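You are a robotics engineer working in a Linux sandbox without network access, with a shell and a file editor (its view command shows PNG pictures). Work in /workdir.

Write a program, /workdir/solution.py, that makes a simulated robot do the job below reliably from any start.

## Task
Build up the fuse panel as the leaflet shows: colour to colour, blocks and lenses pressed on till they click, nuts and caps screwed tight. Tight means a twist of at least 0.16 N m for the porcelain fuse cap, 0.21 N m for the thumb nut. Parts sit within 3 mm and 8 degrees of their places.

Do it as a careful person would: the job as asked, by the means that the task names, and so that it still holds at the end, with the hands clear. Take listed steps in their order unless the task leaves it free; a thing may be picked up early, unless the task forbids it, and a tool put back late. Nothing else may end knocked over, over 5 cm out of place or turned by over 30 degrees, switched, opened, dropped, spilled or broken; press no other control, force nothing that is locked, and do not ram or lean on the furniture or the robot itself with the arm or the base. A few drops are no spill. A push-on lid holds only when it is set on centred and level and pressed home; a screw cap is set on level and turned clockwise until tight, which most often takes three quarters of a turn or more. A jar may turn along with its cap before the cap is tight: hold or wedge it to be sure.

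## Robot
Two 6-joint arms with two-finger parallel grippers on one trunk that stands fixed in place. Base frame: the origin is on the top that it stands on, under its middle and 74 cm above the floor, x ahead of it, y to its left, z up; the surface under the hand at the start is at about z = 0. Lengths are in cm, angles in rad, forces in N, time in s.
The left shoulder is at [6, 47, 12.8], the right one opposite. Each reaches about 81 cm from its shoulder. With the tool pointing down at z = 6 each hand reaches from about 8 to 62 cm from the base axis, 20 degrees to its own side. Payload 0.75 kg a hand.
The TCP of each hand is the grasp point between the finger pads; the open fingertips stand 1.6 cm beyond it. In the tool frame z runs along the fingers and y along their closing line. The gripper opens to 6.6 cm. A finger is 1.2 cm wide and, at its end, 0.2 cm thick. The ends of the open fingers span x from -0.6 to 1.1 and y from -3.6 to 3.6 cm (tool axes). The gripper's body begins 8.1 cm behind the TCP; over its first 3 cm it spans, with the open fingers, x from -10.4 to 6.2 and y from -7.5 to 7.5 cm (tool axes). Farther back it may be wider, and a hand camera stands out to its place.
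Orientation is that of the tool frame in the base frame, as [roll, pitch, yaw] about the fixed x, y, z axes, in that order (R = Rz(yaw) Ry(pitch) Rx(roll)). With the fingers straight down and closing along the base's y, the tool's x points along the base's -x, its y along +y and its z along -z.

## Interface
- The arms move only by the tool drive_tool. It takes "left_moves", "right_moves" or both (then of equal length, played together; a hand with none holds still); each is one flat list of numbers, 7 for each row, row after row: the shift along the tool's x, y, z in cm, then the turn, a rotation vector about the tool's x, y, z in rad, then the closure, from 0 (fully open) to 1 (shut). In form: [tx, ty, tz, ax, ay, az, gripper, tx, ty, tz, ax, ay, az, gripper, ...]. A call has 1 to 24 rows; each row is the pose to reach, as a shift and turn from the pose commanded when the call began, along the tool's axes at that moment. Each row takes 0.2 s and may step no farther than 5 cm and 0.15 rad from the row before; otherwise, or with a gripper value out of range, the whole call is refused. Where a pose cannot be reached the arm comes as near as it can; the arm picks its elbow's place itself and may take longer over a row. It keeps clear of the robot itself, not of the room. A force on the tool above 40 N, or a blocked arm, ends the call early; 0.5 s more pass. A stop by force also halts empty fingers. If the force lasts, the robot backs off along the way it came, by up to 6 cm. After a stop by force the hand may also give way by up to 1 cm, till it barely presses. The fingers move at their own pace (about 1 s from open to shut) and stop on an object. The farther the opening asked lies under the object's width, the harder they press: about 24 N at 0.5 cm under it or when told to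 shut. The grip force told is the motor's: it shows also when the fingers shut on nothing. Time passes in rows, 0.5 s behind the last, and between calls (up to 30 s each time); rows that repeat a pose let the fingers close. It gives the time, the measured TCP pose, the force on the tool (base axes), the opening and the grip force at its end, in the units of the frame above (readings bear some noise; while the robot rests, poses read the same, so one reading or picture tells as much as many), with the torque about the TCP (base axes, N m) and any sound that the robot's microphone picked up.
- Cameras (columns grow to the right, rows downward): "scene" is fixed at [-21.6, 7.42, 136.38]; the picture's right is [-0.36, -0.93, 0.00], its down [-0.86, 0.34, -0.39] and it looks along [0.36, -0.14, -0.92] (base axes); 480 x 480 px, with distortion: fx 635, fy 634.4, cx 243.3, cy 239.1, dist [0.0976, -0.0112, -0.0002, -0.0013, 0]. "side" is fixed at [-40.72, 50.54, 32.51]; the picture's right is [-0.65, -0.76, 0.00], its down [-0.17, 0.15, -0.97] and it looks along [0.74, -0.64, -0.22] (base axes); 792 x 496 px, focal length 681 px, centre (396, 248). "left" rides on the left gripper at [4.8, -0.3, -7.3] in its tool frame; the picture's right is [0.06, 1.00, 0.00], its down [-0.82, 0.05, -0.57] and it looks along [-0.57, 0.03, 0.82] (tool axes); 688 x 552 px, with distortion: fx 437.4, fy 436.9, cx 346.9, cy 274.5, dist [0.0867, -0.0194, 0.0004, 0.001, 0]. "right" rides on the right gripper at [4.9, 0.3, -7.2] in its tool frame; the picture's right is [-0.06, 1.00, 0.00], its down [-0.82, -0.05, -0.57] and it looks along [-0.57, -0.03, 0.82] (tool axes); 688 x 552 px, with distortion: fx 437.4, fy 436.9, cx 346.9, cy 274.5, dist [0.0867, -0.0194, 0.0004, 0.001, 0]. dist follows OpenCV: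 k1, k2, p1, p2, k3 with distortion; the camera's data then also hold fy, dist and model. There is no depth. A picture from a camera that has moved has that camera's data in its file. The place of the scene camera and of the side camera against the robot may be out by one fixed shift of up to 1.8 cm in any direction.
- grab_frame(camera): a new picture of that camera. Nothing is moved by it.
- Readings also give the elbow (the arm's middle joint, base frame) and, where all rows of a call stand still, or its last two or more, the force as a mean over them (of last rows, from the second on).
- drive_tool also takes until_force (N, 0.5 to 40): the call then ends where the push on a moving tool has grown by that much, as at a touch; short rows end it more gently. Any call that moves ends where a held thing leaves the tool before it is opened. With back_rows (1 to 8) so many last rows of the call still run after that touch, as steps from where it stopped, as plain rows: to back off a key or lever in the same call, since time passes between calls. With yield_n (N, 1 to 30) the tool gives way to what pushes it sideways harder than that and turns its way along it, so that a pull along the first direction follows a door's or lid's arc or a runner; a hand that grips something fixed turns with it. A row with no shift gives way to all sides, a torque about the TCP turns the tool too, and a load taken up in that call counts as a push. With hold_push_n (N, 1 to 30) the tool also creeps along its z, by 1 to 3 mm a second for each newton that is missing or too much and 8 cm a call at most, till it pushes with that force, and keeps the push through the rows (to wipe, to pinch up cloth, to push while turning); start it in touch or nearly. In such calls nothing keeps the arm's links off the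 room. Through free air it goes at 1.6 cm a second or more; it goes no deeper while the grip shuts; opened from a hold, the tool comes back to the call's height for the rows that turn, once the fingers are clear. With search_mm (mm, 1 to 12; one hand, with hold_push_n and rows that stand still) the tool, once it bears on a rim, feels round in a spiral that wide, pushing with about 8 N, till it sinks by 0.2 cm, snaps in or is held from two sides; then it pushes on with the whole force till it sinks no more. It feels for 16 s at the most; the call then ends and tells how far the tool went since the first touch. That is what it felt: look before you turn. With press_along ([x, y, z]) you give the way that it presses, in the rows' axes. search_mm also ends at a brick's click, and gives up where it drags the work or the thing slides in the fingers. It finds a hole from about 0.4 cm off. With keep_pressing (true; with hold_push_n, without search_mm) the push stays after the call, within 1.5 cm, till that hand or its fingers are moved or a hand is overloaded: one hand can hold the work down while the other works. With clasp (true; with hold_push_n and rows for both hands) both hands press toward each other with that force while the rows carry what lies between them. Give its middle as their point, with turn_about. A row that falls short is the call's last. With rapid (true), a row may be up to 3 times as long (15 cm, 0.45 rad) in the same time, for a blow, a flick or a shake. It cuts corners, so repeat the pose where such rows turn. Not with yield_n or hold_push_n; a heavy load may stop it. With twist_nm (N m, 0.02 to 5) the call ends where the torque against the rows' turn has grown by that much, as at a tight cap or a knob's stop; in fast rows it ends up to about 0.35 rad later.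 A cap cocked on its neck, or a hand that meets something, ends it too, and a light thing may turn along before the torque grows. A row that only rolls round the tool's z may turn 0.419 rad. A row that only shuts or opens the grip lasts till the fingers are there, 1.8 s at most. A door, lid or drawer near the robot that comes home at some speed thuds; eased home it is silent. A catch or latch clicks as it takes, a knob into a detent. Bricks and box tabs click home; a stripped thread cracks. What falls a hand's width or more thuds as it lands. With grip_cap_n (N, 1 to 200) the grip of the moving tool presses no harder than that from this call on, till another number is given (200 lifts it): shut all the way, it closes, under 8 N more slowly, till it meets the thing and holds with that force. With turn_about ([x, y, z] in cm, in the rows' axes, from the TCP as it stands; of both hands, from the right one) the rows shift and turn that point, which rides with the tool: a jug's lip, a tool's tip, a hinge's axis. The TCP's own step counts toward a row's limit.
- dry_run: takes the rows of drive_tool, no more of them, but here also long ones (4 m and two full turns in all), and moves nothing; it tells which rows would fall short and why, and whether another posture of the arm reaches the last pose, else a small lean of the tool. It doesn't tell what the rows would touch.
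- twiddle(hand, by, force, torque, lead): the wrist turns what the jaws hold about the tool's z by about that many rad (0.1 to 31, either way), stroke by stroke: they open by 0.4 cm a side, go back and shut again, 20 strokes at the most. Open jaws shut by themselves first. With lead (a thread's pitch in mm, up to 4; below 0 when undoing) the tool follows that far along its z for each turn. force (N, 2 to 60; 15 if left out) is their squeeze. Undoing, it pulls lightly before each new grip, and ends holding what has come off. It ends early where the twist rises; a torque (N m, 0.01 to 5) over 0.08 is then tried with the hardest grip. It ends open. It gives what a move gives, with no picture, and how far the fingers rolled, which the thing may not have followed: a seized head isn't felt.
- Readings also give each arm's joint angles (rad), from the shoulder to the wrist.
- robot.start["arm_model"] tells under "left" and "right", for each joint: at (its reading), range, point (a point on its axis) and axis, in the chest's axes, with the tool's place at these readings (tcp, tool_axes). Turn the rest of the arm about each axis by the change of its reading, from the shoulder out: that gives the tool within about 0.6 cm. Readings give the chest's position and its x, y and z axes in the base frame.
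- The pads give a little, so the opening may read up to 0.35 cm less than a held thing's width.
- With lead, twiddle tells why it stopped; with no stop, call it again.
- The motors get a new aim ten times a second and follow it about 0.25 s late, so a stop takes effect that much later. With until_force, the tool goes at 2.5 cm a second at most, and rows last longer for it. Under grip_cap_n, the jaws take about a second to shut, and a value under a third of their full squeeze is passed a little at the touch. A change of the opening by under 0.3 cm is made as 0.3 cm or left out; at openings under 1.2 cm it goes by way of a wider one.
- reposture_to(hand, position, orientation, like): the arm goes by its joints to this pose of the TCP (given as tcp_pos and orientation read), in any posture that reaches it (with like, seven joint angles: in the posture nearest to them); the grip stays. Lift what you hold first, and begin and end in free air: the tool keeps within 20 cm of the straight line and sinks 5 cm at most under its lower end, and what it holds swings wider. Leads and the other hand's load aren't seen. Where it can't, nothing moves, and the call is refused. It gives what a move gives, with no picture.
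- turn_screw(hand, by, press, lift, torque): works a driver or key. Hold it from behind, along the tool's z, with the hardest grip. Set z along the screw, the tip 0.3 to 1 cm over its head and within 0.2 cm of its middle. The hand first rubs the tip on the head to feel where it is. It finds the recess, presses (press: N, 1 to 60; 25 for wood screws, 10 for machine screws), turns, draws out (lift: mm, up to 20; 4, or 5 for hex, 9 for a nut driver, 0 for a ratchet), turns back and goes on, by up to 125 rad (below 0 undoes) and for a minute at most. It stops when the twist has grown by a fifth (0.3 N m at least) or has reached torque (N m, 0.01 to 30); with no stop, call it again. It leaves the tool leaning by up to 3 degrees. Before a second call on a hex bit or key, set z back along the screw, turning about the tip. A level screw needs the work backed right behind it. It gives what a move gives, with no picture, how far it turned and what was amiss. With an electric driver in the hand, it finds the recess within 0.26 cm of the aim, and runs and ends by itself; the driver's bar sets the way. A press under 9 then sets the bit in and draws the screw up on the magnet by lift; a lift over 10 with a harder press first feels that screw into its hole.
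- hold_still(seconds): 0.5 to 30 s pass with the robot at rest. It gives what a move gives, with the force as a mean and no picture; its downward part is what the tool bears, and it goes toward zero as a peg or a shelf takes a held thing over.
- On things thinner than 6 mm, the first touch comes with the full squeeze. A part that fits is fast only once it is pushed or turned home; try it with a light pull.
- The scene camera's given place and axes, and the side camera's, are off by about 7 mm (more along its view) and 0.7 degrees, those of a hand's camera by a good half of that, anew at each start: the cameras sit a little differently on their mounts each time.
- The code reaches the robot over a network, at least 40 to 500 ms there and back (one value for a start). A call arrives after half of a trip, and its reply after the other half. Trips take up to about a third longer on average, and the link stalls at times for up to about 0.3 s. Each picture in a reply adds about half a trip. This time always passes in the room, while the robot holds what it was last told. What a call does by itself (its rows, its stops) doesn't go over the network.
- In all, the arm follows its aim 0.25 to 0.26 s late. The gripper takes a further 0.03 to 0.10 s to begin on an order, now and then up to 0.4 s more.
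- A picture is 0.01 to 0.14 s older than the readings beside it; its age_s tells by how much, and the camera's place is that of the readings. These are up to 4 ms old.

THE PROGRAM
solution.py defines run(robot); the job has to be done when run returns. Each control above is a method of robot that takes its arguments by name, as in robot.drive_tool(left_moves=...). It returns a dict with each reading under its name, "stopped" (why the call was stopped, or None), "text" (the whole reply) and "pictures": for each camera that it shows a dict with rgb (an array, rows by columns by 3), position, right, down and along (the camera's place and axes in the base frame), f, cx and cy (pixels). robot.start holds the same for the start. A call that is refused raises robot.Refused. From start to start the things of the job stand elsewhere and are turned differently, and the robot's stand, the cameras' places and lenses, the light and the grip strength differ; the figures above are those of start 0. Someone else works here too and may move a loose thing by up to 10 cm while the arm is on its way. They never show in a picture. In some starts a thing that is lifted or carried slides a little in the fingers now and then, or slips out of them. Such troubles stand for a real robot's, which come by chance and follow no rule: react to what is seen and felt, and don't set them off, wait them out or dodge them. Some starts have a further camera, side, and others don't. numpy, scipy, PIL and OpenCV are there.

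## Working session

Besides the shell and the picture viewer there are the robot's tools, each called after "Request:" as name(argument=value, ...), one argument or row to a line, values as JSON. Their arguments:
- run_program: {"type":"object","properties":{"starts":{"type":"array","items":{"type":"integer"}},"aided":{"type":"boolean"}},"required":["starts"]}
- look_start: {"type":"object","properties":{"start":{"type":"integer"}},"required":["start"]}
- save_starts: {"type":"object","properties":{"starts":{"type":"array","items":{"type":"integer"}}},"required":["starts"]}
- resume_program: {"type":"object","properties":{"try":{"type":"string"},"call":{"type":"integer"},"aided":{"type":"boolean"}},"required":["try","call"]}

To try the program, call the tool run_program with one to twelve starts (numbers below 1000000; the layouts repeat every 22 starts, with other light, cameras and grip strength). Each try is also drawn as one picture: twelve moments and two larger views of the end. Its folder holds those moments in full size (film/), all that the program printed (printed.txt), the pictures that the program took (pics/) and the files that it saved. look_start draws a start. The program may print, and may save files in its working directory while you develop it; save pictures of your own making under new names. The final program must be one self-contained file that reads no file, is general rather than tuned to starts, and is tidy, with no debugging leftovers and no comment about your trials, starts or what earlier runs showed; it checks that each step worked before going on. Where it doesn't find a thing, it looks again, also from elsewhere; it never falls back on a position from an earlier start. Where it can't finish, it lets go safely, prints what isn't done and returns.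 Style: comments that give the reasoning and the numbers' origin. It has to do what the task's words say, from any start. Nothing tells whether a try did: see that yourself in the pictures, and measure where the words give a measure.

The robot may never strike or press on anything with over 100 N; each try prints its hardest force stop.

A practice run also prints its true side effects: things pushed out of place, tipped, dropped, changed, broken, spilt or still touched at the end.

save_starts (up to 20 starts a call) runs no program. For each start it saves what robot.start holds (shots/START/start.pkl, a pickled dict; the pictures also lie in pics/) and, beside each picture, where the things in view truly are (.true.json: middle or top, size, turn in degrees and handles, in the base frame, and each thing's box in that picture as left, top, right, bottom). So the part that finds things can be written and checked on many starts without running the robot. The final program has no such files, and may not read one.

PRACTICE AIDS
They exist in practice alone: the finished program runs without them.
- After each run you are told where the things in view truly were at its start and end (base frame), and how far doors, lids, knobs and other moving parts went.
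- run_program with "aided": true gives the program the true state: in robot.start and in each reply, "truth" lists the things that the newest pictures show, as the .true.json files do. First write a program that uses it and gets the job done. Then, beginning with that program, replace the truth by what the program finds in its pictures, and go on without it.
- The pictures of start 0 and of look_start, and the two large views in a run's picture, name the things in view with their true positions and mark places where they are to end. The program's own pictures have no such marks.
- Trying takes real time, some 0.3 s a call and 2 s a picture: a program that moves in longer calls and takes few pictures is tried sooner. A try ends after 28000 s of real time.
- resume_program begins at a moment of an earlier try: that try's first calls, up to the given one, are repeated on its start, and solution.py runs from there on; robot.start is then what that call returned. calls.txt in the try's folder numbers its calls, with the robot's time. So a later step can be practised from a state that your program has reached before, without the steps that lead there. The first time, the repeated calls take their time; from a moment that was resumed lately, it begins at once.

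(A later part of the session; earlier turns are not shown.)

```bash
cd /workdir; cat src/s9_*
```

```text
# ---------------------------------------------------------------- building

Job = namedtuple('Job', 'kind colour place')
JOBS = ([Job('block', colour, place) for colour, place in CLIPS.items()]
        + [Job(kind, colour, place) for kind in ('ring', 'cartridge')
           for colour, place in SOCKETS.items()]
        + [Job('cover', 'grey', (0., 0.))]
        + [Job('nut', 'brass', place) for place in STUDS]
        + [Job('lens', 'orange', place) for place in LAMPS]
        + [Job('cap', 'white', place) for place in SOCKETS.values()])

# Heights of a part's underside above the table. entry: where it strikes if it
# is off its place. rest: how far it goes in under a light push. home: where it
# ends. floor: what lies below this cannot be seen then.
Seat = namedtuple('Seat', 'entry rest home floor')
SEATS = {'block': Seat(2.1, 1.6, 1.5, 2.2), 'ring': Seat(4., 3.1, 3.1, 4.1),
         'cartridge': Seat(4.9, 4.1, 3.5, 5.), 'cover': Seat(5.96, 4., 4., 4.),
         'nut': Seat(5.96, 5.1, 4.35, 4.4), 'lens': Seat(5.49, 4.65, 4.5, 4.6),
         'cap': Seat(4.5, 3.97, 3.05, 4.5)}
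CLICKING = ('block', 'lens')
HOVER = 9.3     # a held part's underside clears the cartridges and the caps
# tips: the fingertips' height while they turn it. angle: how far it turns from
# the thread's start until it is tight. twist: the twist that the task asks for.
Thread = namedtuple('Thread', 'tips angle twist')
THREADS = {'nut': Thread(4.9, 38., .21), 'cap': Thread(7.1, 18.8, .16)}
WRIST_FRICTION = .08        # N m; it shows in the wrist's reading
PADS = np.array([.32, 0, TIP])      # where the pads hold a knurl by the whole of its flats
NEARLY = (.3, .3, .2, .004, .004, .02)      # spread of the panel's pose as the hand sees it
TRIES = 7


def clearance(kind):
    """The opening that frees a part in the panel. A block has a socket right beside it."""
    return KINDS[kind].width + (.8 if kind == 'block' else 1.4)


def at_home(job):
    return Part(job.kind, job.colour, shift(*job.place, SEATS[job.kind].home))


def sits_well(job, part):
    """Whether a part, as measured, is within the task's 3 mm and 8 degrees of its place.

    A picture reads a lean about 1 degree too small, and a block or a cartridge,
    whose foot is hidden, about 0.13 cm too high.
    """
    step = difference(part.pose, at_home(job).pose)
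    too_high = step[2] - .13 * (job.kind in ('block', 'cartridge'))
    return norm(step[:2]) < .3 and too_high < .27 and norm(step[3:5]) < .095


def seen_in_place(view, panel, job):
    """The part as the view shows it in its place, in the panel's frame."""
    part, seat = at_home(job), SEATS[job.kind]
    model, guess = in_air(part.model, seat.floor - seat.home), panel @ part.pose
    lean = .15 if job.kind == 'cartridge' else .03      # only a cartridge has room to lean
    drawing = dict(behind='any', spacing=4)
    spread = (.12, .12, .4, lean, lean, .02)
    raised = shift(z=.5) @ guess
    other = scan(view, model, raised, np.array([0, 0, .6, 2 * lean, 2 * lean, 0]), behind='any')
    home = fit(view, model, guess, spread, (10, 6, 4), **drawing)
    off = fit(view, model, guess, spread, (10, 6, 4), start=other, **drawing)
    found = off if off.quality > home.quality + .05 else home
    part = replace(part, pose=inv(panel) @ found.pose)
    # What seems to lie well below its seat is the coloured floor of an empty clip or socket.
    return replace(part, score=found.quality * (part.pose[2, 3] > seat.home - .5))


class Builder(Handler):
    """Builds the parts into the panel with the right hand."""

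    def __init__(self, robot):
        super().__init__(robot)
        self.arm = self.arms['right']

    def holding_at(self, job, height, turn):
        """The tool's pose that holds the load upright over its place."""
        return self.scene.panel @ pose(rot_z(turn), (*job.place, height)) @ inv(self.load.held.pose)

    def load_place(self):
        """The middle of the load's underside, in the panel's frame."""
        return (inv(self.scene.panel) @ self.arm.tool @ self.load.held.pose)[:3, 3]

    def awkwardness(self, terrain, T, opening):
        """The cost of a pose over the panel; it is less if the camera faces the panel's middle."""
        in_view = -T[:3, 0] @ (self.scene.panel[:3, 3] - T[:3, 3])
        return terrain.cost(self.arm, T, opening) - .05 * in_view

    def best_turn(self, job):
        """The load's turn on the panel that leaves the arm most room."""
        terrain, arm, seat = Terrain(self.scene), self.arm, SEATS[job.kind]
        first, last = JOINT_LOW[5], JOINT_HIGH[5]
        if job.kind in THREADS:
            first, last = terrain.free_roll(arm, self.holding_at(job, seat.home, 0))

        def cost(turn):
            low = arm.solve(self.holding_at(job, seat.home, turn))
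            if low is None:
                return np.inf
            wished = first + 1 if job.kind in THREADS else 0
            return (self.awkwardness(terrain, self.holding_at(job, HOVER, turn), arm.width)
                    + .3 * abs(low[5] - wished) + 5 * (not first < low[5] < last))

        return min({'cover': [0], 'block': [0, np.pi]}.get(job.kind, HEADINGS), key=cost)

    def locate_panel(self, view, hidden=None):
        """Refine the panel's pose as this posture sees it, so that the arm's errors cancel."""
        found = fit(view, panel_model(self.scene.built), level(self.scene.panel), NEARLY,
                    (16, 8, 4), hidden=hidden, spacing=4)
        if found.quality > .55:
            self.scene.panel = found.pose
        return found.quality > .55

    def take_aim(self):
        """Measure the load and the panel in one picture."""
        view = self.arm.look()
        held = self.refit(view, 'any')
        if angle_between(held.pose[:3, 2], -Z) > .3:
            raise Trouble(f'the {held} has turned in the fingers')
        if not self.locate_panel(view, screened(view, held)):
            raise Trouble('the panel is not where it was')

    def has_entered(self, job):
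        seat, place = SEATS[job.kind], self.load_place()
        return norm(place[:2] - job.place) < .6 and place[2] < (seat.entry + seat.rest) / 2

    def insert(self, job):
        """Lower the load into its place as far as it goes under a light push."""
        arm, seat, turn = self.arm, SEATS[job.kind], self.best_turn(job)
        self.travel(arm, self.holding_at(job, HOVER, turn))
        for _ in range(3):
            self.take_aim()
            above = self.holding_at(job, seat.entry + .3, turn)
            if arm.slide(above, .3, until_force=12):
                arm.settle(above, self.load.held.pose[:3, 3], .05)
                arm.slide(self.holding_at(job, seat.rest - .2, turn), .2, until_force=8)
            if not self.has_entered(job) and self.load_place()[2] < seat.entry + .5:
                if arm.press(9, search_mm=4):
                    # The search leaves the command aside; a stop by force puts it back on the hand.
                    arm.drive([shift(z=.3)], until_force=1)
            if self.has_entered(job) or 'snap' in arm.heard:
                return
            arm.slide(shift(z=HOVER - self.load_place()[2]) @ arm.tool, .3)
        raise Trouble(f'the {self.load.held} does not go into its place')

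    def press_home(self, job, again):
        """Press the load home, no harder than it takes; whether it has got there.

        Under a push the soft arm bends aside, by up to 0.6 mm for each newton,
        so it is steered back at each step.
        """
        arm, start, seat = self.arm, self.arm.tool, SEATS[job.kind]
        heights, steered = [self.load_place()[2]] * 2, np.zeros(3)

        def is_home(slack):
            if job.kind in CLICKING:
                return 'snap' in arm.heard
            sinking = heights[-2] - heights[-1] > .1
            return heights[-1] < seat.home + (-.2 if sinking else slack)

        # The load's height is known to 0.2 cm, a ring's only to 0.4. What goes in
        # freely is therefore pressed hard only once a picture has shown it too high.
        # A cartridge may stick part of the way in, so it is given less benefit of the doubt.
        slack = (.5 if seat.rest == seat.home else .05) - .3 * again
        for force in (*range(10, 30, 3), 30):       # 30 N is the most that can be asked for
            if is_home(slack) or heights[-1] < seat.home - .5:      # or it slides in the fingers
                break
            aside = np.clip(apply(start, PADS) - apply(arm.tool, PADS), -.4, .4) * [1, 1, 0]
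            arm.press(force, 1.2, aside)
            steered += aside
            heights.append(self.load_place()[2])
        arm.press(1.5, 1., -steered)
        if job.kind == 'cartridge':     # it stays leaning as it is let go
            arm.settle(shift(z=arm.tool[2, 3] - start[2, 3]) @ start, PADS, .08, 3)
        # A part that has no click to give, and bears the whole push, is judged by the picture.
        return is_home(max(slack, .2)) or again and job.kind not in CLICKING

    def let_go(self, kind):
        self.load = None
        self.arm.set_opening(clearance(kind))

    def turn_hand(self, start, roll, speed, **options):
        """Turn the hand from start about the pads' middle till its last joint is at roll."""
        arm, axis = self.arm, shift(*apply(start, PADS))
        angle = roll - inverse(arm.shoulder, start)[5]
        poses = [axis @ pose(rot_z(-part)) @ inv(axis) @ start
                 for part in np.linspace(0, angle, int(10 * abs(angle)) + 2)]
        path = [arm.solve(T) for T in poses]
        if any(q is None for q in path):
            raise Trouble('the wrist cannot turn there')
        return arm.follow(path, speed, **options) and poses[-1]

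    def regrip(self, job, roll):
        """Let go of a nut or cap, turn the open hand back, and shut the fingers on it again."""
        arm = self.arm
        with suppress(Slipped):
            arm.press(1.5)      # takes off the push, so that the arm does not jump
        self.let_go(job.kind)
        R = attitude(yaw_of(arm.tool @ pose(DOWN)))
        tips = apply(self.scene.panel, [*job.place, THREADS[job.kind].tips])
        arm.settle(self.turn_hand(pose(R, tips - R @ PADS), roll, .95), PADS, .08, 3)
        arm.set_opening(0)
        if abs(arm.width + .15 - KINDS[job.kind].width) > .3:
            raise Trouble(f'the {job.kind} is not on its thread')

    def tighten(self, job, wanted):
        """Turn on in small steps till the wrist reads the twist wanted; the most it kept up."""
        arm, twists, most = self.arm, [0.], 0.
        for step in range(36):
            # A cap gains 0.5 N m in a whole step; a nut's thread and the pads yield far more.
            angle = .008 if job.kind == 'cap' and twists[-1] > .15 else .025
            arm.drive([shift(*PADS) @ pose(rot_z(angle)) @ shift(*-PADS)] * 2)
            twists.append(arm.twist)
            # Once the knurl is squeezed out to the pads' edge, a sideways push passes for twist.
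            aside = apply(inv(self.scene.panel) @ arm.tool, PADS)[:2] - job.place
            if norm(aside) > .42 or arm.width < KINDS[job.kind].width - .32:
                break
            most = max(most, min(np.mean(twists[-2:]), min(twists[-2:]) + .03))
            runs_freely = step > 10 and max(twists[-10:]) < .2
            if most > wanted or runs_freely:
                break
        return most

    def screw(self, job, again):
        """Run the nut or cap in the fingers down its thread, stroke by stroke, and tighten it."""
        arm, thread = self.arm, THREADS[job.kind]
        first, last = Terrain(self.scene).free_roll(arm, arm.tool)
        if again and self.load_place()[2] > SEATS[job.kind].home + .3:
            with suppress(Slipped):     # in case it sits cocked
                self.turn_hand(arm.tool, first, .5, hold_push_n=3)
        wanted, enough = (margin * thread.twist + WRIST_FRICTION for margin in (1.5, 1.25))
        turned = 0.
        while turned < thread.angle + 25:
            begin = arm.posture[5]
            # A stop takes effect late, so the hand goes slowly where the thread may end.
            gently = again or turned + last - begin > thread.angle - 2
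            # The report of a slip also comes when the pads ride over the knurl's corners.
            with suppress(Slipped):
                if self.turn_hand(arm.tool, last, .3 if gently else .85, hold_push_n=3,
                                  twist_nm=.8 * thread.twist) is False:
                    if arm.posture[5] > last - 1:
                        turned += arm.posture[5] - begin
                        self.regrip(job, max(first, last - 1.5))
                        begin = arm.posture[5]
                    most = self.tighten(job, wanted)
                    if most > wanted:
                        return True
                    if most > enough:       # a weak grip may not pass on the whole margin
                        wanted = max(wanted - .02, enough)
                    turned += 4 * (most == 0)       # the panel may have shifted: give up soon
            turned += max(arm.posture[5] - begin, 1)
            self.regrip(job, first)
        raise Trouble(f'the {job.kind} does not get tight')

    def fasten(self, job, again=False):
        """Make the load fast in its place and leave it there; whether it felt right."""
        try:
            return (self.screw if job.kind in THREADS else self.press_home)(job, again)
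        finally:
            self.leave(job)

    def leave(self, job):
        """Open the fingers before anything else, lest they lift the panel, and draw back."""
        self.let_go(job.kind)
        self.scene.built[JOBS.index(job):] = [at_home(job)]
        self.arm.slide(shift(z=4.5) @ self.arm.tool, .3)

    def install(self, job):
        try:
            self.insert(job)
        except MISHAPS:
            if self.has_entered(job):
                self.leave(job)
            raise
        return self.fasten(job)

    def poses_over(self, job, height, opening, axis=Z):
        """Poses with the fingertips at a height over a place, the best first.

        If the part's axis leans, the fingers are to close the way that it leans.
        """
        terrain, panel = Terrain(self.scene), self.scene.panel
        point = apply(panel, np.r_[job.place, height] + [0, RIB_Y * (job.kind == 'cover'), 0])
        headings = HEADINGS
        if job.kind in ('block', 'cover'):
            headings = yaw_of(panel) + QUARTER * (job.kind == 'block') + np.array([0, np.pi])
        options = []
        for R in map(attitude, headings):
            T = pose(R, point - R @ PADS)
            if self.arm.solve(T) is not None:
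                cost = self.awkwardness(terrain, shift(z=max(HOVER + 1 - height, 0)) @ T, opening)
                options.append((cost + 10 * abs(R[:, 0] @ axis)
                                + .2 * abs(self.arm.solve(T)[5] - self.arm.posture[5]), T))
        return [T for cost, T in sorted(options, key=lambda option: option[0]) if cost < np.inf]

    def find_seated(self, job):
        """The part as it sits in its place, from up to three sides; None if it is not there."""
        index, home = JOBS.index(job), at_home(job)
        self.scene.built[index:] = [home]
        self.arm.opening = clearance(job.kind)
        poses = self.poses_over(job, home.points[:, 2].max() + 2.5, self.arm.opening)
        readings, votes = [], 0
        while poses and len(readings) < 3:
            self.travel(self.arm, poses[0])
            view = self.arm.look()
            if job.kind != 'cover':     # the cover would be compared with itself
                self.locate_panel(view)
            part = seen_in_place(view, self.scene.panel, job)
            if part.score > .48:        # an empty place scores 0.3 at the most
                votes += 1 if sits_well(job, part) else -1
            if votes > 0:
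                if job.kind == 'cover':
                    # It has 0.12 cm of play; what is measured of that is partly the arm's error.
                    step = np.clip(.6 * difference(part.pose, home.pose), -.12, .12)
                    home.pose = nudged(home.pose, step * [1, 1, 0, 0, 0, 1])
                return part
            readings.append(part)
            poses = [T for T in poses if angle_between(T[:3, 0], poses[0][:3, 0]) > 1]
        there = [part for part in readings
                 if part.score > .4 and norm(part.pose[:2, 3] - job.place) < .5]
        if there:
            return max(there, key=lambda part: part.score - .2 * sits_well(job, part))
        del self.scene.built[index:]
        return None

    def take_again(self, job, part):
        """Take hold of a part that is in its place, but is not home or leans."""
        arm, panel, height = self.arm, self.scene.panel, part.pose[2, 3]
        axis = (panel @ part.pose)[:3, 2]
        arm.opening = min(clearance(job.kind) + 8 * norm(axis[:2]), FULL_WIDTH)
        poses = self.poses_over(job, height + BUILD_GRIPS[job.kind], arm.opening, axis)
        if not poses:
            raise Trouble(f'there is no room to take the {part} again')
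        upright = replace(part, pose=panel @ shift(*job.place, height))
        grip = grip_at(arm, upright, poses[0])._replace(opening=arm.opening)
        self.travel(arm, grip.tool @ shift(z=-grip.back))
        self.approach(grip)
        if not self.grasp(upright, grip):
            del self.scene.built[JOBS.index(job):]
            if job.kind not in THREADS:     # it may lie across its place
                self.salvage(job)
            raise Trouble(f'the {part} is not in its place')

    def find_panel(self):
        """Look for the panel anew, in case it has been moved."""
        model = panel_model(self.scene.built)
        for turn in (0, 1, -1, 2, -2):
            view = self.look_at(self.arm, self.scene.panel[:3, 3], 30, turn)
            covered = any(part.kind == 'cover' for part in self.scene.built)
            found = view and (find_plate(view, model, 4.3 if covered else 2.5, ON_TABLE)
                              or fit(view, model, level(self.scene.panel), ON_TABLE))
            if found and found.quality > .6:
                self.scene.panel = level(found.pose)
                return
        raise Trouble('the panel is nowhere to be seen')

    def find_stray(self, job):
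        """A part of this sort on or beside the panel or the cover, as seen from several sides."""
        scene, readings = self.scene, []
        for plate in [scene.panel] + [part.pose for part in scene.loose if part.kind == 'cover']:
            for half, turn in product((-6, 6), (0, 1.6, -1.6)):
                view = self.look_at(self.arm, apply(plate, [half, 0, 2]), 27, turn)
                middles = scene.stray_patches(view, job.kind, job.colour, plate) if view else []
                parts = (identify_raised(view, job.colour, uv, job.kind) for uv in middles[:3])
                readings += [(view.camera[:3, 3], part) for part in parts
                             if part and part.score > .45]
            # The coloured floor in a socket's neck may pass for a ring.
            necks = apply(scene.panel, [[*place, 3.1] for place in SOCKETS.values()])
            strays = [(support, part) for support, part in triangulated(readings)
                      if norm(necks - part.waist, axis=1).min() > (1.1 if part.score > SURE else 2)]
            if strays:
                return max(strays, key=lambda stray: stray[0])[1]
        return None

    def salvage(self, job):
        """If a part has fallen on the panel or the cover, take it back to the table."""
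        # A cap's white cannot be told from the cover's grey.
        part = None if job.kind in ('cap', 'cover') else self.find_stray(job)
        if part is None:
            return
        self.scene.loose = [other for other in self.scene.loose if other.kind != part.kind
                            or norm((other.waist - part.waist)[:2]) > 2]
        move = Planner(self.scene, self.arms, None).to_free(part)
        if move is None:
            raise Trouble(f'the {part} has fallen where it cannot be gripped')
        arm, grip = move.grip.arm, move.grip
        # If the fingers slip off a part that lies aslant, the next grip is to be across this one.
        self.scene.failed_grips += [grip.tool, grip.tool @ pose(rot_z(np.pi))]
        arm.opening = grip.opening
        self.travel(arm, grip.tool @ shift(z=-grip.back))
        # The plan keeps a margin from the panel, so the fingers feel their way a little deeper.
        deeper = min(apply(grip.tool, TIP * Z)[2] - part.waist[2] + .6, .7)
        arm.slide(grip.tool @ shift(z=deeper), .3, until_force=8)
        if not self.grasp(part, grip, tolerance=1.4):     # a cartridge's tip is 1.25 cm long
            raise Trouble(f'the {part} could not be taken off the panel')
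        self.set_aside(move.target)

    def take_out(self, job, part):
        """Take a part that is wedged in its place back to the table."""
        self.take_again(job, part)
        part, grip, _ = self.load
        spot = next(Planner(self.scene, self.arms, None).set_downs(part, grip, 0, True), None)
        if spot is None:
            self.leave(job)
            raise Trouble(f'there is no room to set the {part} down')
        del self.scene.built[JOBS.index(job):]
        self.set_aside(spot[1])

    def set_aside(self, target):
        """Lift the load off the panel and set it down on the table, unless it is stuck."""
        arm = self.load.grip.arm
        self.load = self.load._replace(part=target)
        if not arm.slide(shift(z=4.5) @ arm.tool, .3, until_force=12):
            self.load = None
            arm.set_opening(arm.width + .8)
            arm.slide(shift(z=4.5) @ arm.tool, .3)
            raise Trouble(f'the {target} is stuck on the panel')
        self.put_down(target)

    def make_room(self):
        """Move parts from between the panel and the arm's base, as the cover narrows that gap."""
        def gap(part):
            beyond = abs(apply(inv(self.scene.panel), part.waist)[:2]) - np.array(BOARD[:2]) / 2
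            from_base = norm((part.waist - self.arm.shoulder)[:2]) - BASE_RADIUS
            return norm(np.maximum(beyond, 0)) + from_base

        checked = []
        for _ in range(5):
            part = next((part for part in self.scene.loose if part.kind in ('nut', 'lens')
                         and part.score > SURE and gap(part) < 10), None)
            move = part and Planner(self.scene, self.arms, part).search(part, 2 - part.upright)
            if move is None:
                return
            if not self.look_ahead(part, move, checked) and self.pick(part, move.grip):
                self.put_down(move.target)

    def build(self, job):
        """Build one part in, and see that it sits well. After a mishap, go on from what is seen."""
        fast = False
        for attempt in range(TRIES):
            try:
                part = None
                if attempt == 0:
                    self.make_room()
                else:
                    self.empty_hands()
                    self.find_panel()
                    part = self.find_seated(job)
                    needed = sum(other[:2] == job[:2] for other in JOBS[JOBS.index(job):])
                    missing = len(self.candidates(job.kind, job.colour)) < needed
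                    unclicked = job.kind in CLICKING and 'snap' not in self.arm.heard
                    if part is None and (missing or attempt > 1):
                        self.salvage(job)
                    elif part and unclicked and attempt % 2 == 0:   # a second push has not helped
                        self.take_out(job, part)
                        part = None
                if part is None or not (fast and sits_well(job, part)):
                    fast = False
                    if part is None:
                        self.arm.heard = ''
                        self.fetch(job.kind, job.colour)
                        fast = self.install(job)
                    else:
                        self.take_again(job, part)
                        fast = self.fasten(job, again=True)
                    part = self.find_seated(job)
                if not (part and fast and sits_well(job, part)):
                    raise Trouble(f'the {job.colour} {job.kind} is not home in its place')
                return
            except MISHAPS:
                if attempt == TRIES - 1:
                    raise
```

```bash
cd /workdir; cat src/s8_*; cat src/s6_*
```

```text
# ---------------------------------------------------------------- handling

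# Where each arm looks to see its share of the table.
SURVEY = {'right': [(46, -48), (26, -52), (26, -34), (47, -30), (46, -12), (27, -16), (10, -31),
                    (9, -14), (16, 1), (33, 3)],
          'left': [(52, 24), (52, 6), (36, -6), (36, 10), (36, 26), (20, 24), (20, 8), (18, -8),
                   (6, 14), (6, 28)]}
# The pads fix a held part's y and its turns about x and z; the rest may slide.
IN_HAND = (.15, .03, .15, .012, .04, .015)
SURE = .68      # true parts score more from close by, other things less

# What a hand holds: the part as it stood, the grip, and the part in the tool's frame.
Load = namedtuple('Load', 'part grip held')


def in_air(model, foot=-99.):
    """A part's shapes as they show from close by, with nothing hidden above the height foot."""
    brass = all(shape.colour.endswith(('brass', 'black')) for shape in model)
    return [shape._replace(foot=foot, colour='polished' if brass else shape.colour)
            for shape in model]


def in_hand(view, held, behind='table'):
    """The held part with its pose in the tool's frame fitted to the view."""
    model, drawing = in_air(held.model), dict(camera=view.arm.mount, behind=behind)
    stayed = fit(view, model, held.pose, IN_HAND, (20, 10, 4), spacing=4, **drawing)
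    # It slides downward, if at all: that is along the fingers unless the hand is tilted.
    aside = .15 if view.tool[2, 2] < -.98 else .8
    start = scan(view, model, held.pose, np.array([aside, 0, 1.3, 0, .3, 0]), **drawing)
    slid = fit(view, model, held.pose, (aside, .03, .8, .012, .3, .015), (10, 6, 4), start=start,
               spacing=4, **drawing)
    found = slid if slid.quality > stayed.quality + .08 else stayed
    return replace(held, pose=found.pose, score=found.quality)


def screened(view, held):
    """The pixels that the fingers and the held part hide; the cover's holes can be seen through."""
    labels = paint(view, held.model, inv(view.arm.mount) @ held.pose)[0]
    solid = [not (s.layer == 1 and s.colour in ('any', 'table')) for s in held.model] + [False]
    return view.hidden | (cv2.dilate(np.uint8(solid)[labels], np.ones((11, 11), np.uint8)) > 0)


class Handler:
    """Finds things on the table, and picks them up and sets them down."""

    def __init__(self, robot):
        self.robot = robot
        self.arms = {hand: Arm(robot, hand) for hand in ('right', 'left')}
        self.scene = Scene()
        self.random = np.random.default_rng(0)
        self.load = None

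    def park(self, arm):
        side = np.sign(arm.shoulder[1])
        rest = pose(attitude(-.3 * side), (30, 42 * side, 26))
        if norm(arm.tool[:3, 3] - rest[:3, 3]) > 6:
            arm.follow(Terrain(self.scene).route(arm, rest))

    def travel(self, arm, goal):
        """Take the arm to a pose, with the other one out of its way."""
        for other in self.arms.values():
            if other is not arm:
                self.park(other)
        terrain = Terrain(self.scene)
        if self.load is None:
            arm.follow(terrain.route(arm, goal))
        else:
            arm.follow(terrain.route(arm, goal, self.load.held.points[::4]), speed=.65)
        if norm(difference(arm.tool, goal) * [1, 1, 1, 15, 15, 15]) > 2:
            raise Trouble(f'the {arm.hand} hand did not get where it was sent')

    def look_at(self, arm, aim, distance, turn=0., tilt=0., lean=0.):
        """A view of a point, or None if there is no roomy pose for it."""
        aim = np.r_[aim, 0.][:3]
        T = Terrain(self.scene).viewpoint(arm, aim, distance, bearing(arm, aim) + turn, tilt, lean)
        if T is None:
            return None
        self.travel(arm, T)
        if arm.opening < FULL_WIDTH:        # shut fingers hide half of the picture
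            arm.set_opening(FULL_WIDTH)
        return arm.look()

    def sweep(self, arm, turn):
        views = [self.look_at(arm, aim, 34, turn * (-1) ** i)
                 for i, aim in enumerate(SURVEY[arm.hand])]
        return [view for view in views if view is not None]

    def sight_panel(self, arm, panel):
        """Look at the panel from a dozen postures, which tell the joints' errors apart."""
        model, views = bare_panel(), []
        nearest, spread = (19, .42) if arm.hand == 'right' else (24, .3)
        for k in range(24):
            aim = panel[:3, 3] + [*self.random.uniform(-3, 3, 2), 2]
            view = self.look_at(arm, aim, nearest + self.random.uniform(0, 9),
                                (k % 12 - 5.5) * spread, *self.random.uniform(-.4, .4, 2))
            if view is None:
                continue
            views.append(view)
            found = find_plate(view, model, 2.5, ROUGHLY) or fit(
                view, model, panel, ROUGHLY,
                start=scan(view, model, panel, np.array([3.5, 3.5, 0, 0, 0, .12])))
            if found.quality > .62 and found.count > 100:
                arm.note_panel(view, found)
            if k >= 11 and len(arm.sightings) >= 10:
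                break
        if len(arm.sightings) < 4:
            raise Trouble(f'the {arm.hand} camera does not see the panel well')
        return views

    def survey(self):
        """Calibrate both arms on the panel, and find all that stands on the table."""
        views, panel = [], None
        for arm in self.arms.values():
            own = []
            for turn in (.5, -.9):
                own += self.sweep(arm, turn)
                arm.gain = white_balance(own)
                for view in own:
                    view.refresh()
                if panel is None:
                    fits = (find_plate(view, bare_panel(), 2.5, ROUGHLY) for view in own)
                    best = max(filter(None, fits), default=None,
                               key=lambda found: found.quality * found.count)
                    panel = best and level(best.pose)
                if panel is not None:
                    break
            else:
                raise Trouble('the panel is nowhere to be seen')
            own += self.sight_panel(arm, panel)
            arm.fingers = arm.find_fingers(own)
            panel = calibrate([a for a in self.arms.values() if a.fingers], panel)
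            views += own
        self.scene.panel = panel
        for view in views:
            view.refresh()
            self.scene.look_for_cover(view)
        for view in views * 2:      # the second round drops what later views disprove
            self.scene.look_for_parts(view)
        for view in views:
            self.scene.chart(view)

    def candidates(self, kind, colour, least_score=SURE):
        return [part for part in self.scene.loose
                if (part.kind, part.colour) == (kind, colour) and part.score > least_score]

    def search(self, kind, colour, places):
        """Look at places on the table until one more part of this sort is known."""
        known = len(self.candidates(kind, colour))
        self.scene.missed.add((kind, colour))
        for place in places:
            arms = sorted(self.arms.values(), key=lambda arm: norm(arm.shoulder[:2] - place[:2]))
            views = (self.look_at(arm, place[:2], 26, self.random.uniform(-1, 1)) for arm in arms)
            view = next(filter(None, views), None)
            if view is not None:
                if kind == 'cover':
                    self.scene.look_for_cover(view)
                self.scene.observe(view)
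            if len(self.candidates(kind, colour)) > known:
                return

    def search_round(self, part, place):
        """Look for a part that has gone from a place: it may have rolled, or have been moved."""
        self.search(part.kind, part.colour, [place[:2], *lathe([(10, 0)], *place[:2], sides=5)])

    def choose(self, kind, colour):
        """The part of this sort that is easiest to get at, and the next move for it."""
        for searched in (False, True):
            plans = [(part, Planner(self.scene, self.arms, part).plan(part))
                     for part in self.candidates(kind, colour)]
            plans = [plan for plan in plans if plan[1] is not None]
            if plans:
                return min(plans, key=lambda plan: plan[1].cost)
            if not searched:
                doubtful = [part.waist for part in self.candidates(kind, colour, 0.)]
                self.search(kind, colour, doubtful + list(np.array(sum(SURVEY.values(), []))))
        raise Trouble(f'no {colour} {kind} is to be had')

    def inspect(self, arm, part):
        """Read the part afresh from close by; None if it is not there."""
        view = arm.look()
        if part.kind == 'cover':
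            found = fit(view, part.model, level(part.pose), ON_TABLE)
            readings = [replace(part, pose=found.pose, score=found.quality, distance=15.)]
        else:
            readings = [measure(view, part, (24, 10, 4))]
            if readings[0].score < .85:
                readings += [self.scene.identify(view, part.colour, middle)
                             for middle in patches(view, part.colour)
                             if norm(view.ground(middle, part.waist[2]) - part.waist) < 3]
        best = max(filter(None, readings), key=lambda reading: reading.trust)
        # A side in shade matches poorly; at the very place of the last reading that bears it out.
        if best is readings[0] and best.score > .48 and norm(best.waist - part.waist) < .35:
            best.score = max(best.score, (best.score + part.score) / 2)
        if best.score > .6:
            self.scene.add(best, overruling=True)
        self.scene.loose = [other for other in self.scene.loose if other is not part]
        self.scene.observe(view)
        alike = set(self.scene.overlapping(best)) & set(self.candidates(part.kind, part.colour))
        return next(iter(alike), None)

    def refit(self, view, behind='table'):
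        """Measure where the load now sits in the fingers."""
        self.load = self.load._replace(held=in_hand(view, self.load.held, behind))
        return self.load.held

    def look_ahead(self, part, move, checked):
        """Look at one more thing that a move relies on; False if all are checked.

        Things may have been moved to where a tilted hand's body comes low, or
        to where the part is to be set down.
        """
        arm, wishes = move.grip.arm, []
        if part.kind == 'block' and part.top < 1.5:
            across = np.arctan2(*part.pose[1::-1, 2]) - bearing(arm, part.waist)
            wishes.append((part.waist, 22, wrap(2 * across) / 2, .3))
        tools = [move.grip.tool] * int(move.grip.tool[2, 2] > -.97)
        tools += [move.target.pose @ inv(move.grip.held)] if move.target else []
        for tool in tools:
            points = np.concatenate(arm_points(arm, arm.solve(tool), move.grip.opening))
            low = points[points[:, 2] < 6.5] * [1, 1, 0]
            wishes.append(((low.min(0) + low.max(0)) / 2, 30))
        for aim, distance, *attitudes in wishes:
            if all(norm(aim - other) > 5 or distance != far for other, far in checked):
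                checked.append((aim, distance))
                view = self.look_at(arm, aim, distance, *attitudes)
                if view is not None:
                    self.scene.observe(view)
                return True
        return False

    def approach(self, grip):
        """Bring the open fingers round a part, stopping at anything in their way."""
        arm, tool = grip.arm, grip.tool
        # The fingers must be in line with the part before they get down to it.
        aside = abs(apply(inv(tool) @ arm.tool, TIP * Z)[1])
        if aside + .5 > (grip.opening - grip.span) / 2:
            arm.settle(tool @ shift(z=.7 - grip.back), TIP * Z, .1, 3)
        for goal, speed in ((tool @ shift(z=-1.2), .5), (tool, .25)):
            if not arm.slide(goal, speed, until_force=14) and norm((arm.tool - tool)[:3, 3]) > .6:
                raise Trouble(f'something is in the way of the {arm.hand} hand')
        for _ in range(2):
            arm.settle(tool, TIP * Z, .12, 3)
            if norm(apply(arm.tool, TIP * Z) - apply(tool, TIP * Z)) < .7:
                return
        raise Trouble(f'the {arm.hand} hand does not get to its part')

    def pick(self, part, grip):
        """Pick the part up; False if things are not as planned."""
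        arm = grip.arm
        arm.opening = grip.opening
        self.scene.failed_grips.append(grip.tool)       # until it has worked
        self.travel(arm, grip.tool @ shift(z=-grip.back))
        known = len(self.candidates(part.kind, part.colour))
        seen = self.inspect(arm, part)
        if len(self.candidates(part.kind, part.colour)) < known:
            self.search_round(part, part.waist)
            return False
        change = seen and motion_between(part, seen)
        if change is None or norm(seen.waist - part.waist) > 1.2:
            return False
        grip = grip._replace(tool=change @ grip.tool)
        if Terrain(self.scene, without=seen).blocked(arm, grip.tool, grip.opening):
            return False
        self.approach(grip)
        if not self.grasp(replace(seen, pose=change @ part.pose), grip):
            self.inspect(arm, seen)
            return False
        self.scene.loose.remove(seen)
        self.scene.failed_grips.pop()
        arm.slide(shift(z=3.5) @ grip.tool)
        self.refit(arm.look())
        return True

    def grasp(self, part, grip, tolerance=.4):
        """Shut the fingers on the part; if the width is not its own, let go and draw back."""
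        arm = grip.arm
        arm.set_opening(0)
        if abs(arm.width + .1 - grip.span) > tolerance:     # the pads give by about 0.1 cm
            arm.set_opening(grip.opening)
            arm.slide(grip.tool @ shift(z=-grip.back))
            return False
        held = replace(part, pose=grip.held.copy())
        held.pose[[0, 2], 3] = (inv(arm.tool) @ part.pose)[[0, 2], 3]
        self.load = Load(part, grip, held)
        return True

    def put_down(self, target):
        grip = self.load.grip
        arm, planned = grip.arm, target.pose @ inv(grip.held)
        self.scene.failed_grips.append(planned)         # until it has worked
        self.travel(arm, shift(z=3) @ planned)
        self.scene.failed_grips.pop()
        held = self.refit(arm.look())
        tool = target.pose @ inv(held.pose)
        if arm.solve(tool) is None:
            tool = planned
        if arm.slide(shift(z=.8) @ tool, until_force=14):
            arm.slide(shift(z=-.15) @ tool, .2, until_force=7)
        waist = apply(arm.tool, held.waist)
        standing = target.resting(target.pose[:3, :3], *waist[:2])
        arm.set_opening(grip.opening)
        self.load = None
        self.scene.loose.append(standing)
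        arm.slide(planned @ shift(z=-grip.back), .4)
        if self.inspect(arm, standing) is None:
            self.search_round(standing, waist)

    def fetch(self, kind, colour):
        """Get a part of this sort into the right hand, held as it is built in."""
        checked = []
        for _ in range(8):
            part, move = self.choose(kind, colour)
            while self.look_ahead(part, move, checked):
                part, move = self.choose(kind, colour)
            if self.pick(part, move.grip):
                if move.target is None:
                    return
                self.put_down(move.target)
        raise Trouble(f'the {colour} {kind} could not be picked up')

    def empty_hands(self):
        """After a mishap, put back what is still held, or look for it where it fell."""
        if self.load is None:
            return
        part, grip, _ = self.load
        arm = grip.arm
        arm.drive([np.eye(4)])
        if arm.width > grip.span - .6:
            self.put_down(part)
        else:
            self.load = None
            self.search_round(part, arm.tool[:3, 3])


def motion_between(part, seen):
    """The shift and turn on the table from one reading of a part to another, if they are alike."""
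    turn, alike = 0., part.pose[:3, 2] @ seen.pose[:3, 2]
    either_way = seen.kind in TOP_MARKS and not seen.top
    if (abs(alike) if either_way else alike) < np.cos(.3):
        return None
    if part.kind in ('block', 'cover') or abs(part.pose[2, 2]) < .9:
        axis = 2 if abs(part.pose[2, 2]) < .9 else 0
        turn = np.arctan2(*seen.pose[1::-1, axis]) - np.arctan2(*part.pose[1::-1, axis])
        turn = wrap(2 * turn) / 2
    return pose(rot_z(turn), seen.waist) @ shift(*-part.waist) if abs(turn) < .3 else None


# ------------------------------------------------------------------- scene
# What stands on the table is kept as a list of known things, and as a map of
# the places where the table was seen and where something else was.

CELL, CORNER, GRID = .25, np.array([-20., -75.]), (380, 560)
GRID_X, GRID_Y = np.mgrid[:GRID[0], :GRID[1]].astype(np.float32) * CELL + CORNER[:, None, None]
BASE_RADIUS = 9.75
# The robot's guard against meeting itself keeps each hand out of a dome over its arm's base.
DOME_HEIGHT, DOME_RADIUS = 5.5, 10.6
CLUTTER = 7.        # assumed height of anything unknown that is not the leaflet


def cells(points):
    index = np.clip((points[..., :2] - CORNER) / CELL + .5, 0, np.array(GRID) - 1).astype(int)
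    return index[..., 0], index[..., 1]


def round_kernel(radius):
    return cv2.getStructuringElement(cv2.MORPH_ELLIPSE, (2 * round(radius / CELL) + 1,) * 2)


def morph(mask, operation, radius):
    return cv2.morphologyEx(mask.astype(np.uint8), operation, round_kernel(radius)) > 0


def robot_hulls():
    """The trunk's foot, its mast, which leans backward, and the arms' bases and shoulders."""
    hulls = [lathe([(5., 6.)]), lathe([(3.4, 11.)])]
    hulls += [lathe([(2.3, 19 + 2.2 * back)], -back) for back in range(0, 20, 2)]
    for x, y, _ in SHOULDERS.values():
        hulls += [lathe([(radius, top)], x, y)
                  for radius, top in ((BASE_RADIUS, 8.5), (7, 12.5), (4.5, 16))]
    return hulls


class Scene:
    def __init__(self):
        self.panel = None
        self.built = []         # parts in place, with poses in the panel's frame
        self.loose = []
        self.missed = set()     # the sorts of part, as (kind, colour), that had to be searched for
        self.failed_grips = []  # tool poses at which a part could not be picked up or set down
        # How many views showed each cell as table, as a known thing, as paper, as anything else.
        self.votes = np.zeros((4, *GRID), np.int16)

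    def hulls(self, without=None):
        """The convex pieces of all known things, as points in the base frame."""
        things = [(part.model, part.pose) for part in self.loose if part is not without]
        things += [] if self.panel is None else [(panel_model(self.built), self.panel)]
        return [apply(T, shape.points) for model, T in things for shape in model]

    def covered(self, view, least_score):
        """The pixels that the panel and the well-matched parts account for."""
        mask = np.zeros(view.size[::-1], bool)
        for part in self.loose:
            if part.score > least_score or part.kind == 'cover':
                mask |= silhouette(view, part.points)
        if self.panel is not None:
            points = np.concatenate([shape.points for shape in panel_model(self.built)])
            mask |= silhouette(view, apply(self.panel, points))
        return mask

    def overlapping(self, part):
        return [other for other in self.loose
                if cv2.intersectConvexConvex(part.footprint, other.footprint)[0] > .2]

    def add(self, part, overruling=False):
        """Take a part into the list, unless a better reading of the same thing is there."""
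        rivals = self.overlapping(part)
        if part.kind != 'cover' and any(rival.kind == 'cover' for rival in rivals):
            return
        best = part if overruling else max([part] + rivals, key=lambda rival: rival.trust)
        if best.kind in TOP_MARKS:
            best = with_top(best, sum(rival.top * round(rival.pose[:3, 2] @ best.pose[:3, 2])
                                      for rival in [part] + rivals))
        self.loose = [other for other in self.loose if other not in rivals] + [best]

    def identify(self, view, colour, middle):
        return identify(view, colour, middle, tumbled=('ring', colour) in self.missed)

    def look_for_cover(self, view):
        found = find_plate(view, part_model('cover', 'grey'), PLATE, ON_TABLE)
        if found is not None:
            cover = Part('cover', 'grey', found.pose, found.quality,
                         norm(found.pose[:3, 3] - view.camera[:3, 3]))
            covers = [part for part in self.loose if part.kind == 'cover']
            self.loose = [part for part in self.loose if part not in covers]
            self.loose.append(max([cover] + covers, key=lambda part: part.trust))

    def look_for_parts(self, view):
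        self.loose = [part for part in self.loose if not vanished(view, part)]
        for colour in SEEDS:
            # A block is read again and again, since few views show its screws.
            covered = self.covered(view, .75)
            for block in self.loose:
                if block.kind == 'block' and block.top < 2:
                    covered &= ~silhouette(view, block.points)
            for middle in patches(view, colour, 3. if colour == 'white' else .4):
                if not covered[int(middle[1]), int(middle[0])] and on_open_table(view, middle):
                    part = self.identify(view, colour, middle)
                    if part is not None and part.score > .55:
                        self.add(part)

    def stray_patches(self, view, kind, colour, plate):
        """The patches on or beside a plate, panel or cover, that may be a part of this sort."""
        things = [(bare_panel(), self.panel)]
        things += [(part.model, self.panel @ part.pose) for part in self.built]
        things += [(part.model, part.pose) for part in self.loose if part.kind != kind]
        own = np.zeros(view.size[::-1], np.uint8)
        for model, T in things:
            for shape in model:
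                if shape.colour.endswith(colour):
                    own |= silhouette(view, apply(T, shape.points))
        view = copy(view)
        near = silhouette(view, apply(plate, box(0, 0, BOARD[0] + 5, BOARD[1] + 5, 0, BULB_TOP)))
        view.hidden = view.hidden | ~near | (cv2.dilate(own, np.ones((11, 11), np.uint8)) > 0)
        return patches(view, colour, .7)

    def chart(self, view):
        """Enter what the view shows on the table into the map."""
        known = cv2.dilate(self.covered(view, .6).astype(np.uint8), np.ones((15, 15), np.uint8))
        table = cv2.erode(view.shows('table').astype(np.uint8), np.ones((3, 3), np.uint8))
        kinds = np.select([view.hidden, table > 0, known > 0, view.shows('white')], [0, 1, 2, 3], 4)
        seen = apply(inv(view.camera), np.stack([GRID_X, GRID_Y, 0 * GRID_X], -1))
        uv = view.pixels(seen).astype(np.float32)
        kinds = cv2.remap(kinds.astype(np.uint8), uv[..., 0], uv[..., 1], cv2.INTER_NEAREST)
        kinds[(seen[..., 2] < 5) | (norm(seen, axis=2) > 62)] = 0
        self.votes += kinds == np.arange(1, 5)[:, None, None]

    def observe(self, view):
        self.look_for_parts(view)
        self.chart(view)

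    def unknown_heights(self):
        table, known, paper, other = self.votes
        unseen = self.votes.sum(0) == 0
        free = morph(table > 0, cv2.MORPH_OPEN, .5) | (known > paper + other)
        doubt = morph(~free, cv2.MORPH_OPEN, .5)
        # The leaflet stands at the far side, 26 cm high, and leans back by about 20 degrees.
        leaflet = doubt & (GRID_X > 42) & ((paper > other) | unseen & (GRID_X > 45))
        leaflet = morph(morph(leaflet, cv2.MORPH_CLOSE, 3), cv2.MORPH_OPEN, 2.5) & doubt
        slope = np.minimum(np.cumsum(leaflet, axis=0) * CELL * 3, 27)
        return np.maximum(slope, CLUTTER * doubt).astype(np.float32)

    def known_heights(self, without=None):
        heights = np.zeros(GRID, np.float32)
        for points in sorted(self.hulls(without) + robot_hulls(), key=lambda p: p[:, 2].max()):
            corners = np.round((points[:, 1::-1] - CORNER[::-1]) / CELL * 16).astype(np.int32)
            cv2.fillConvexPoly(heights, cv2.convexHull(corners), points[:, 2].max(), shift=4)
        return heights
```

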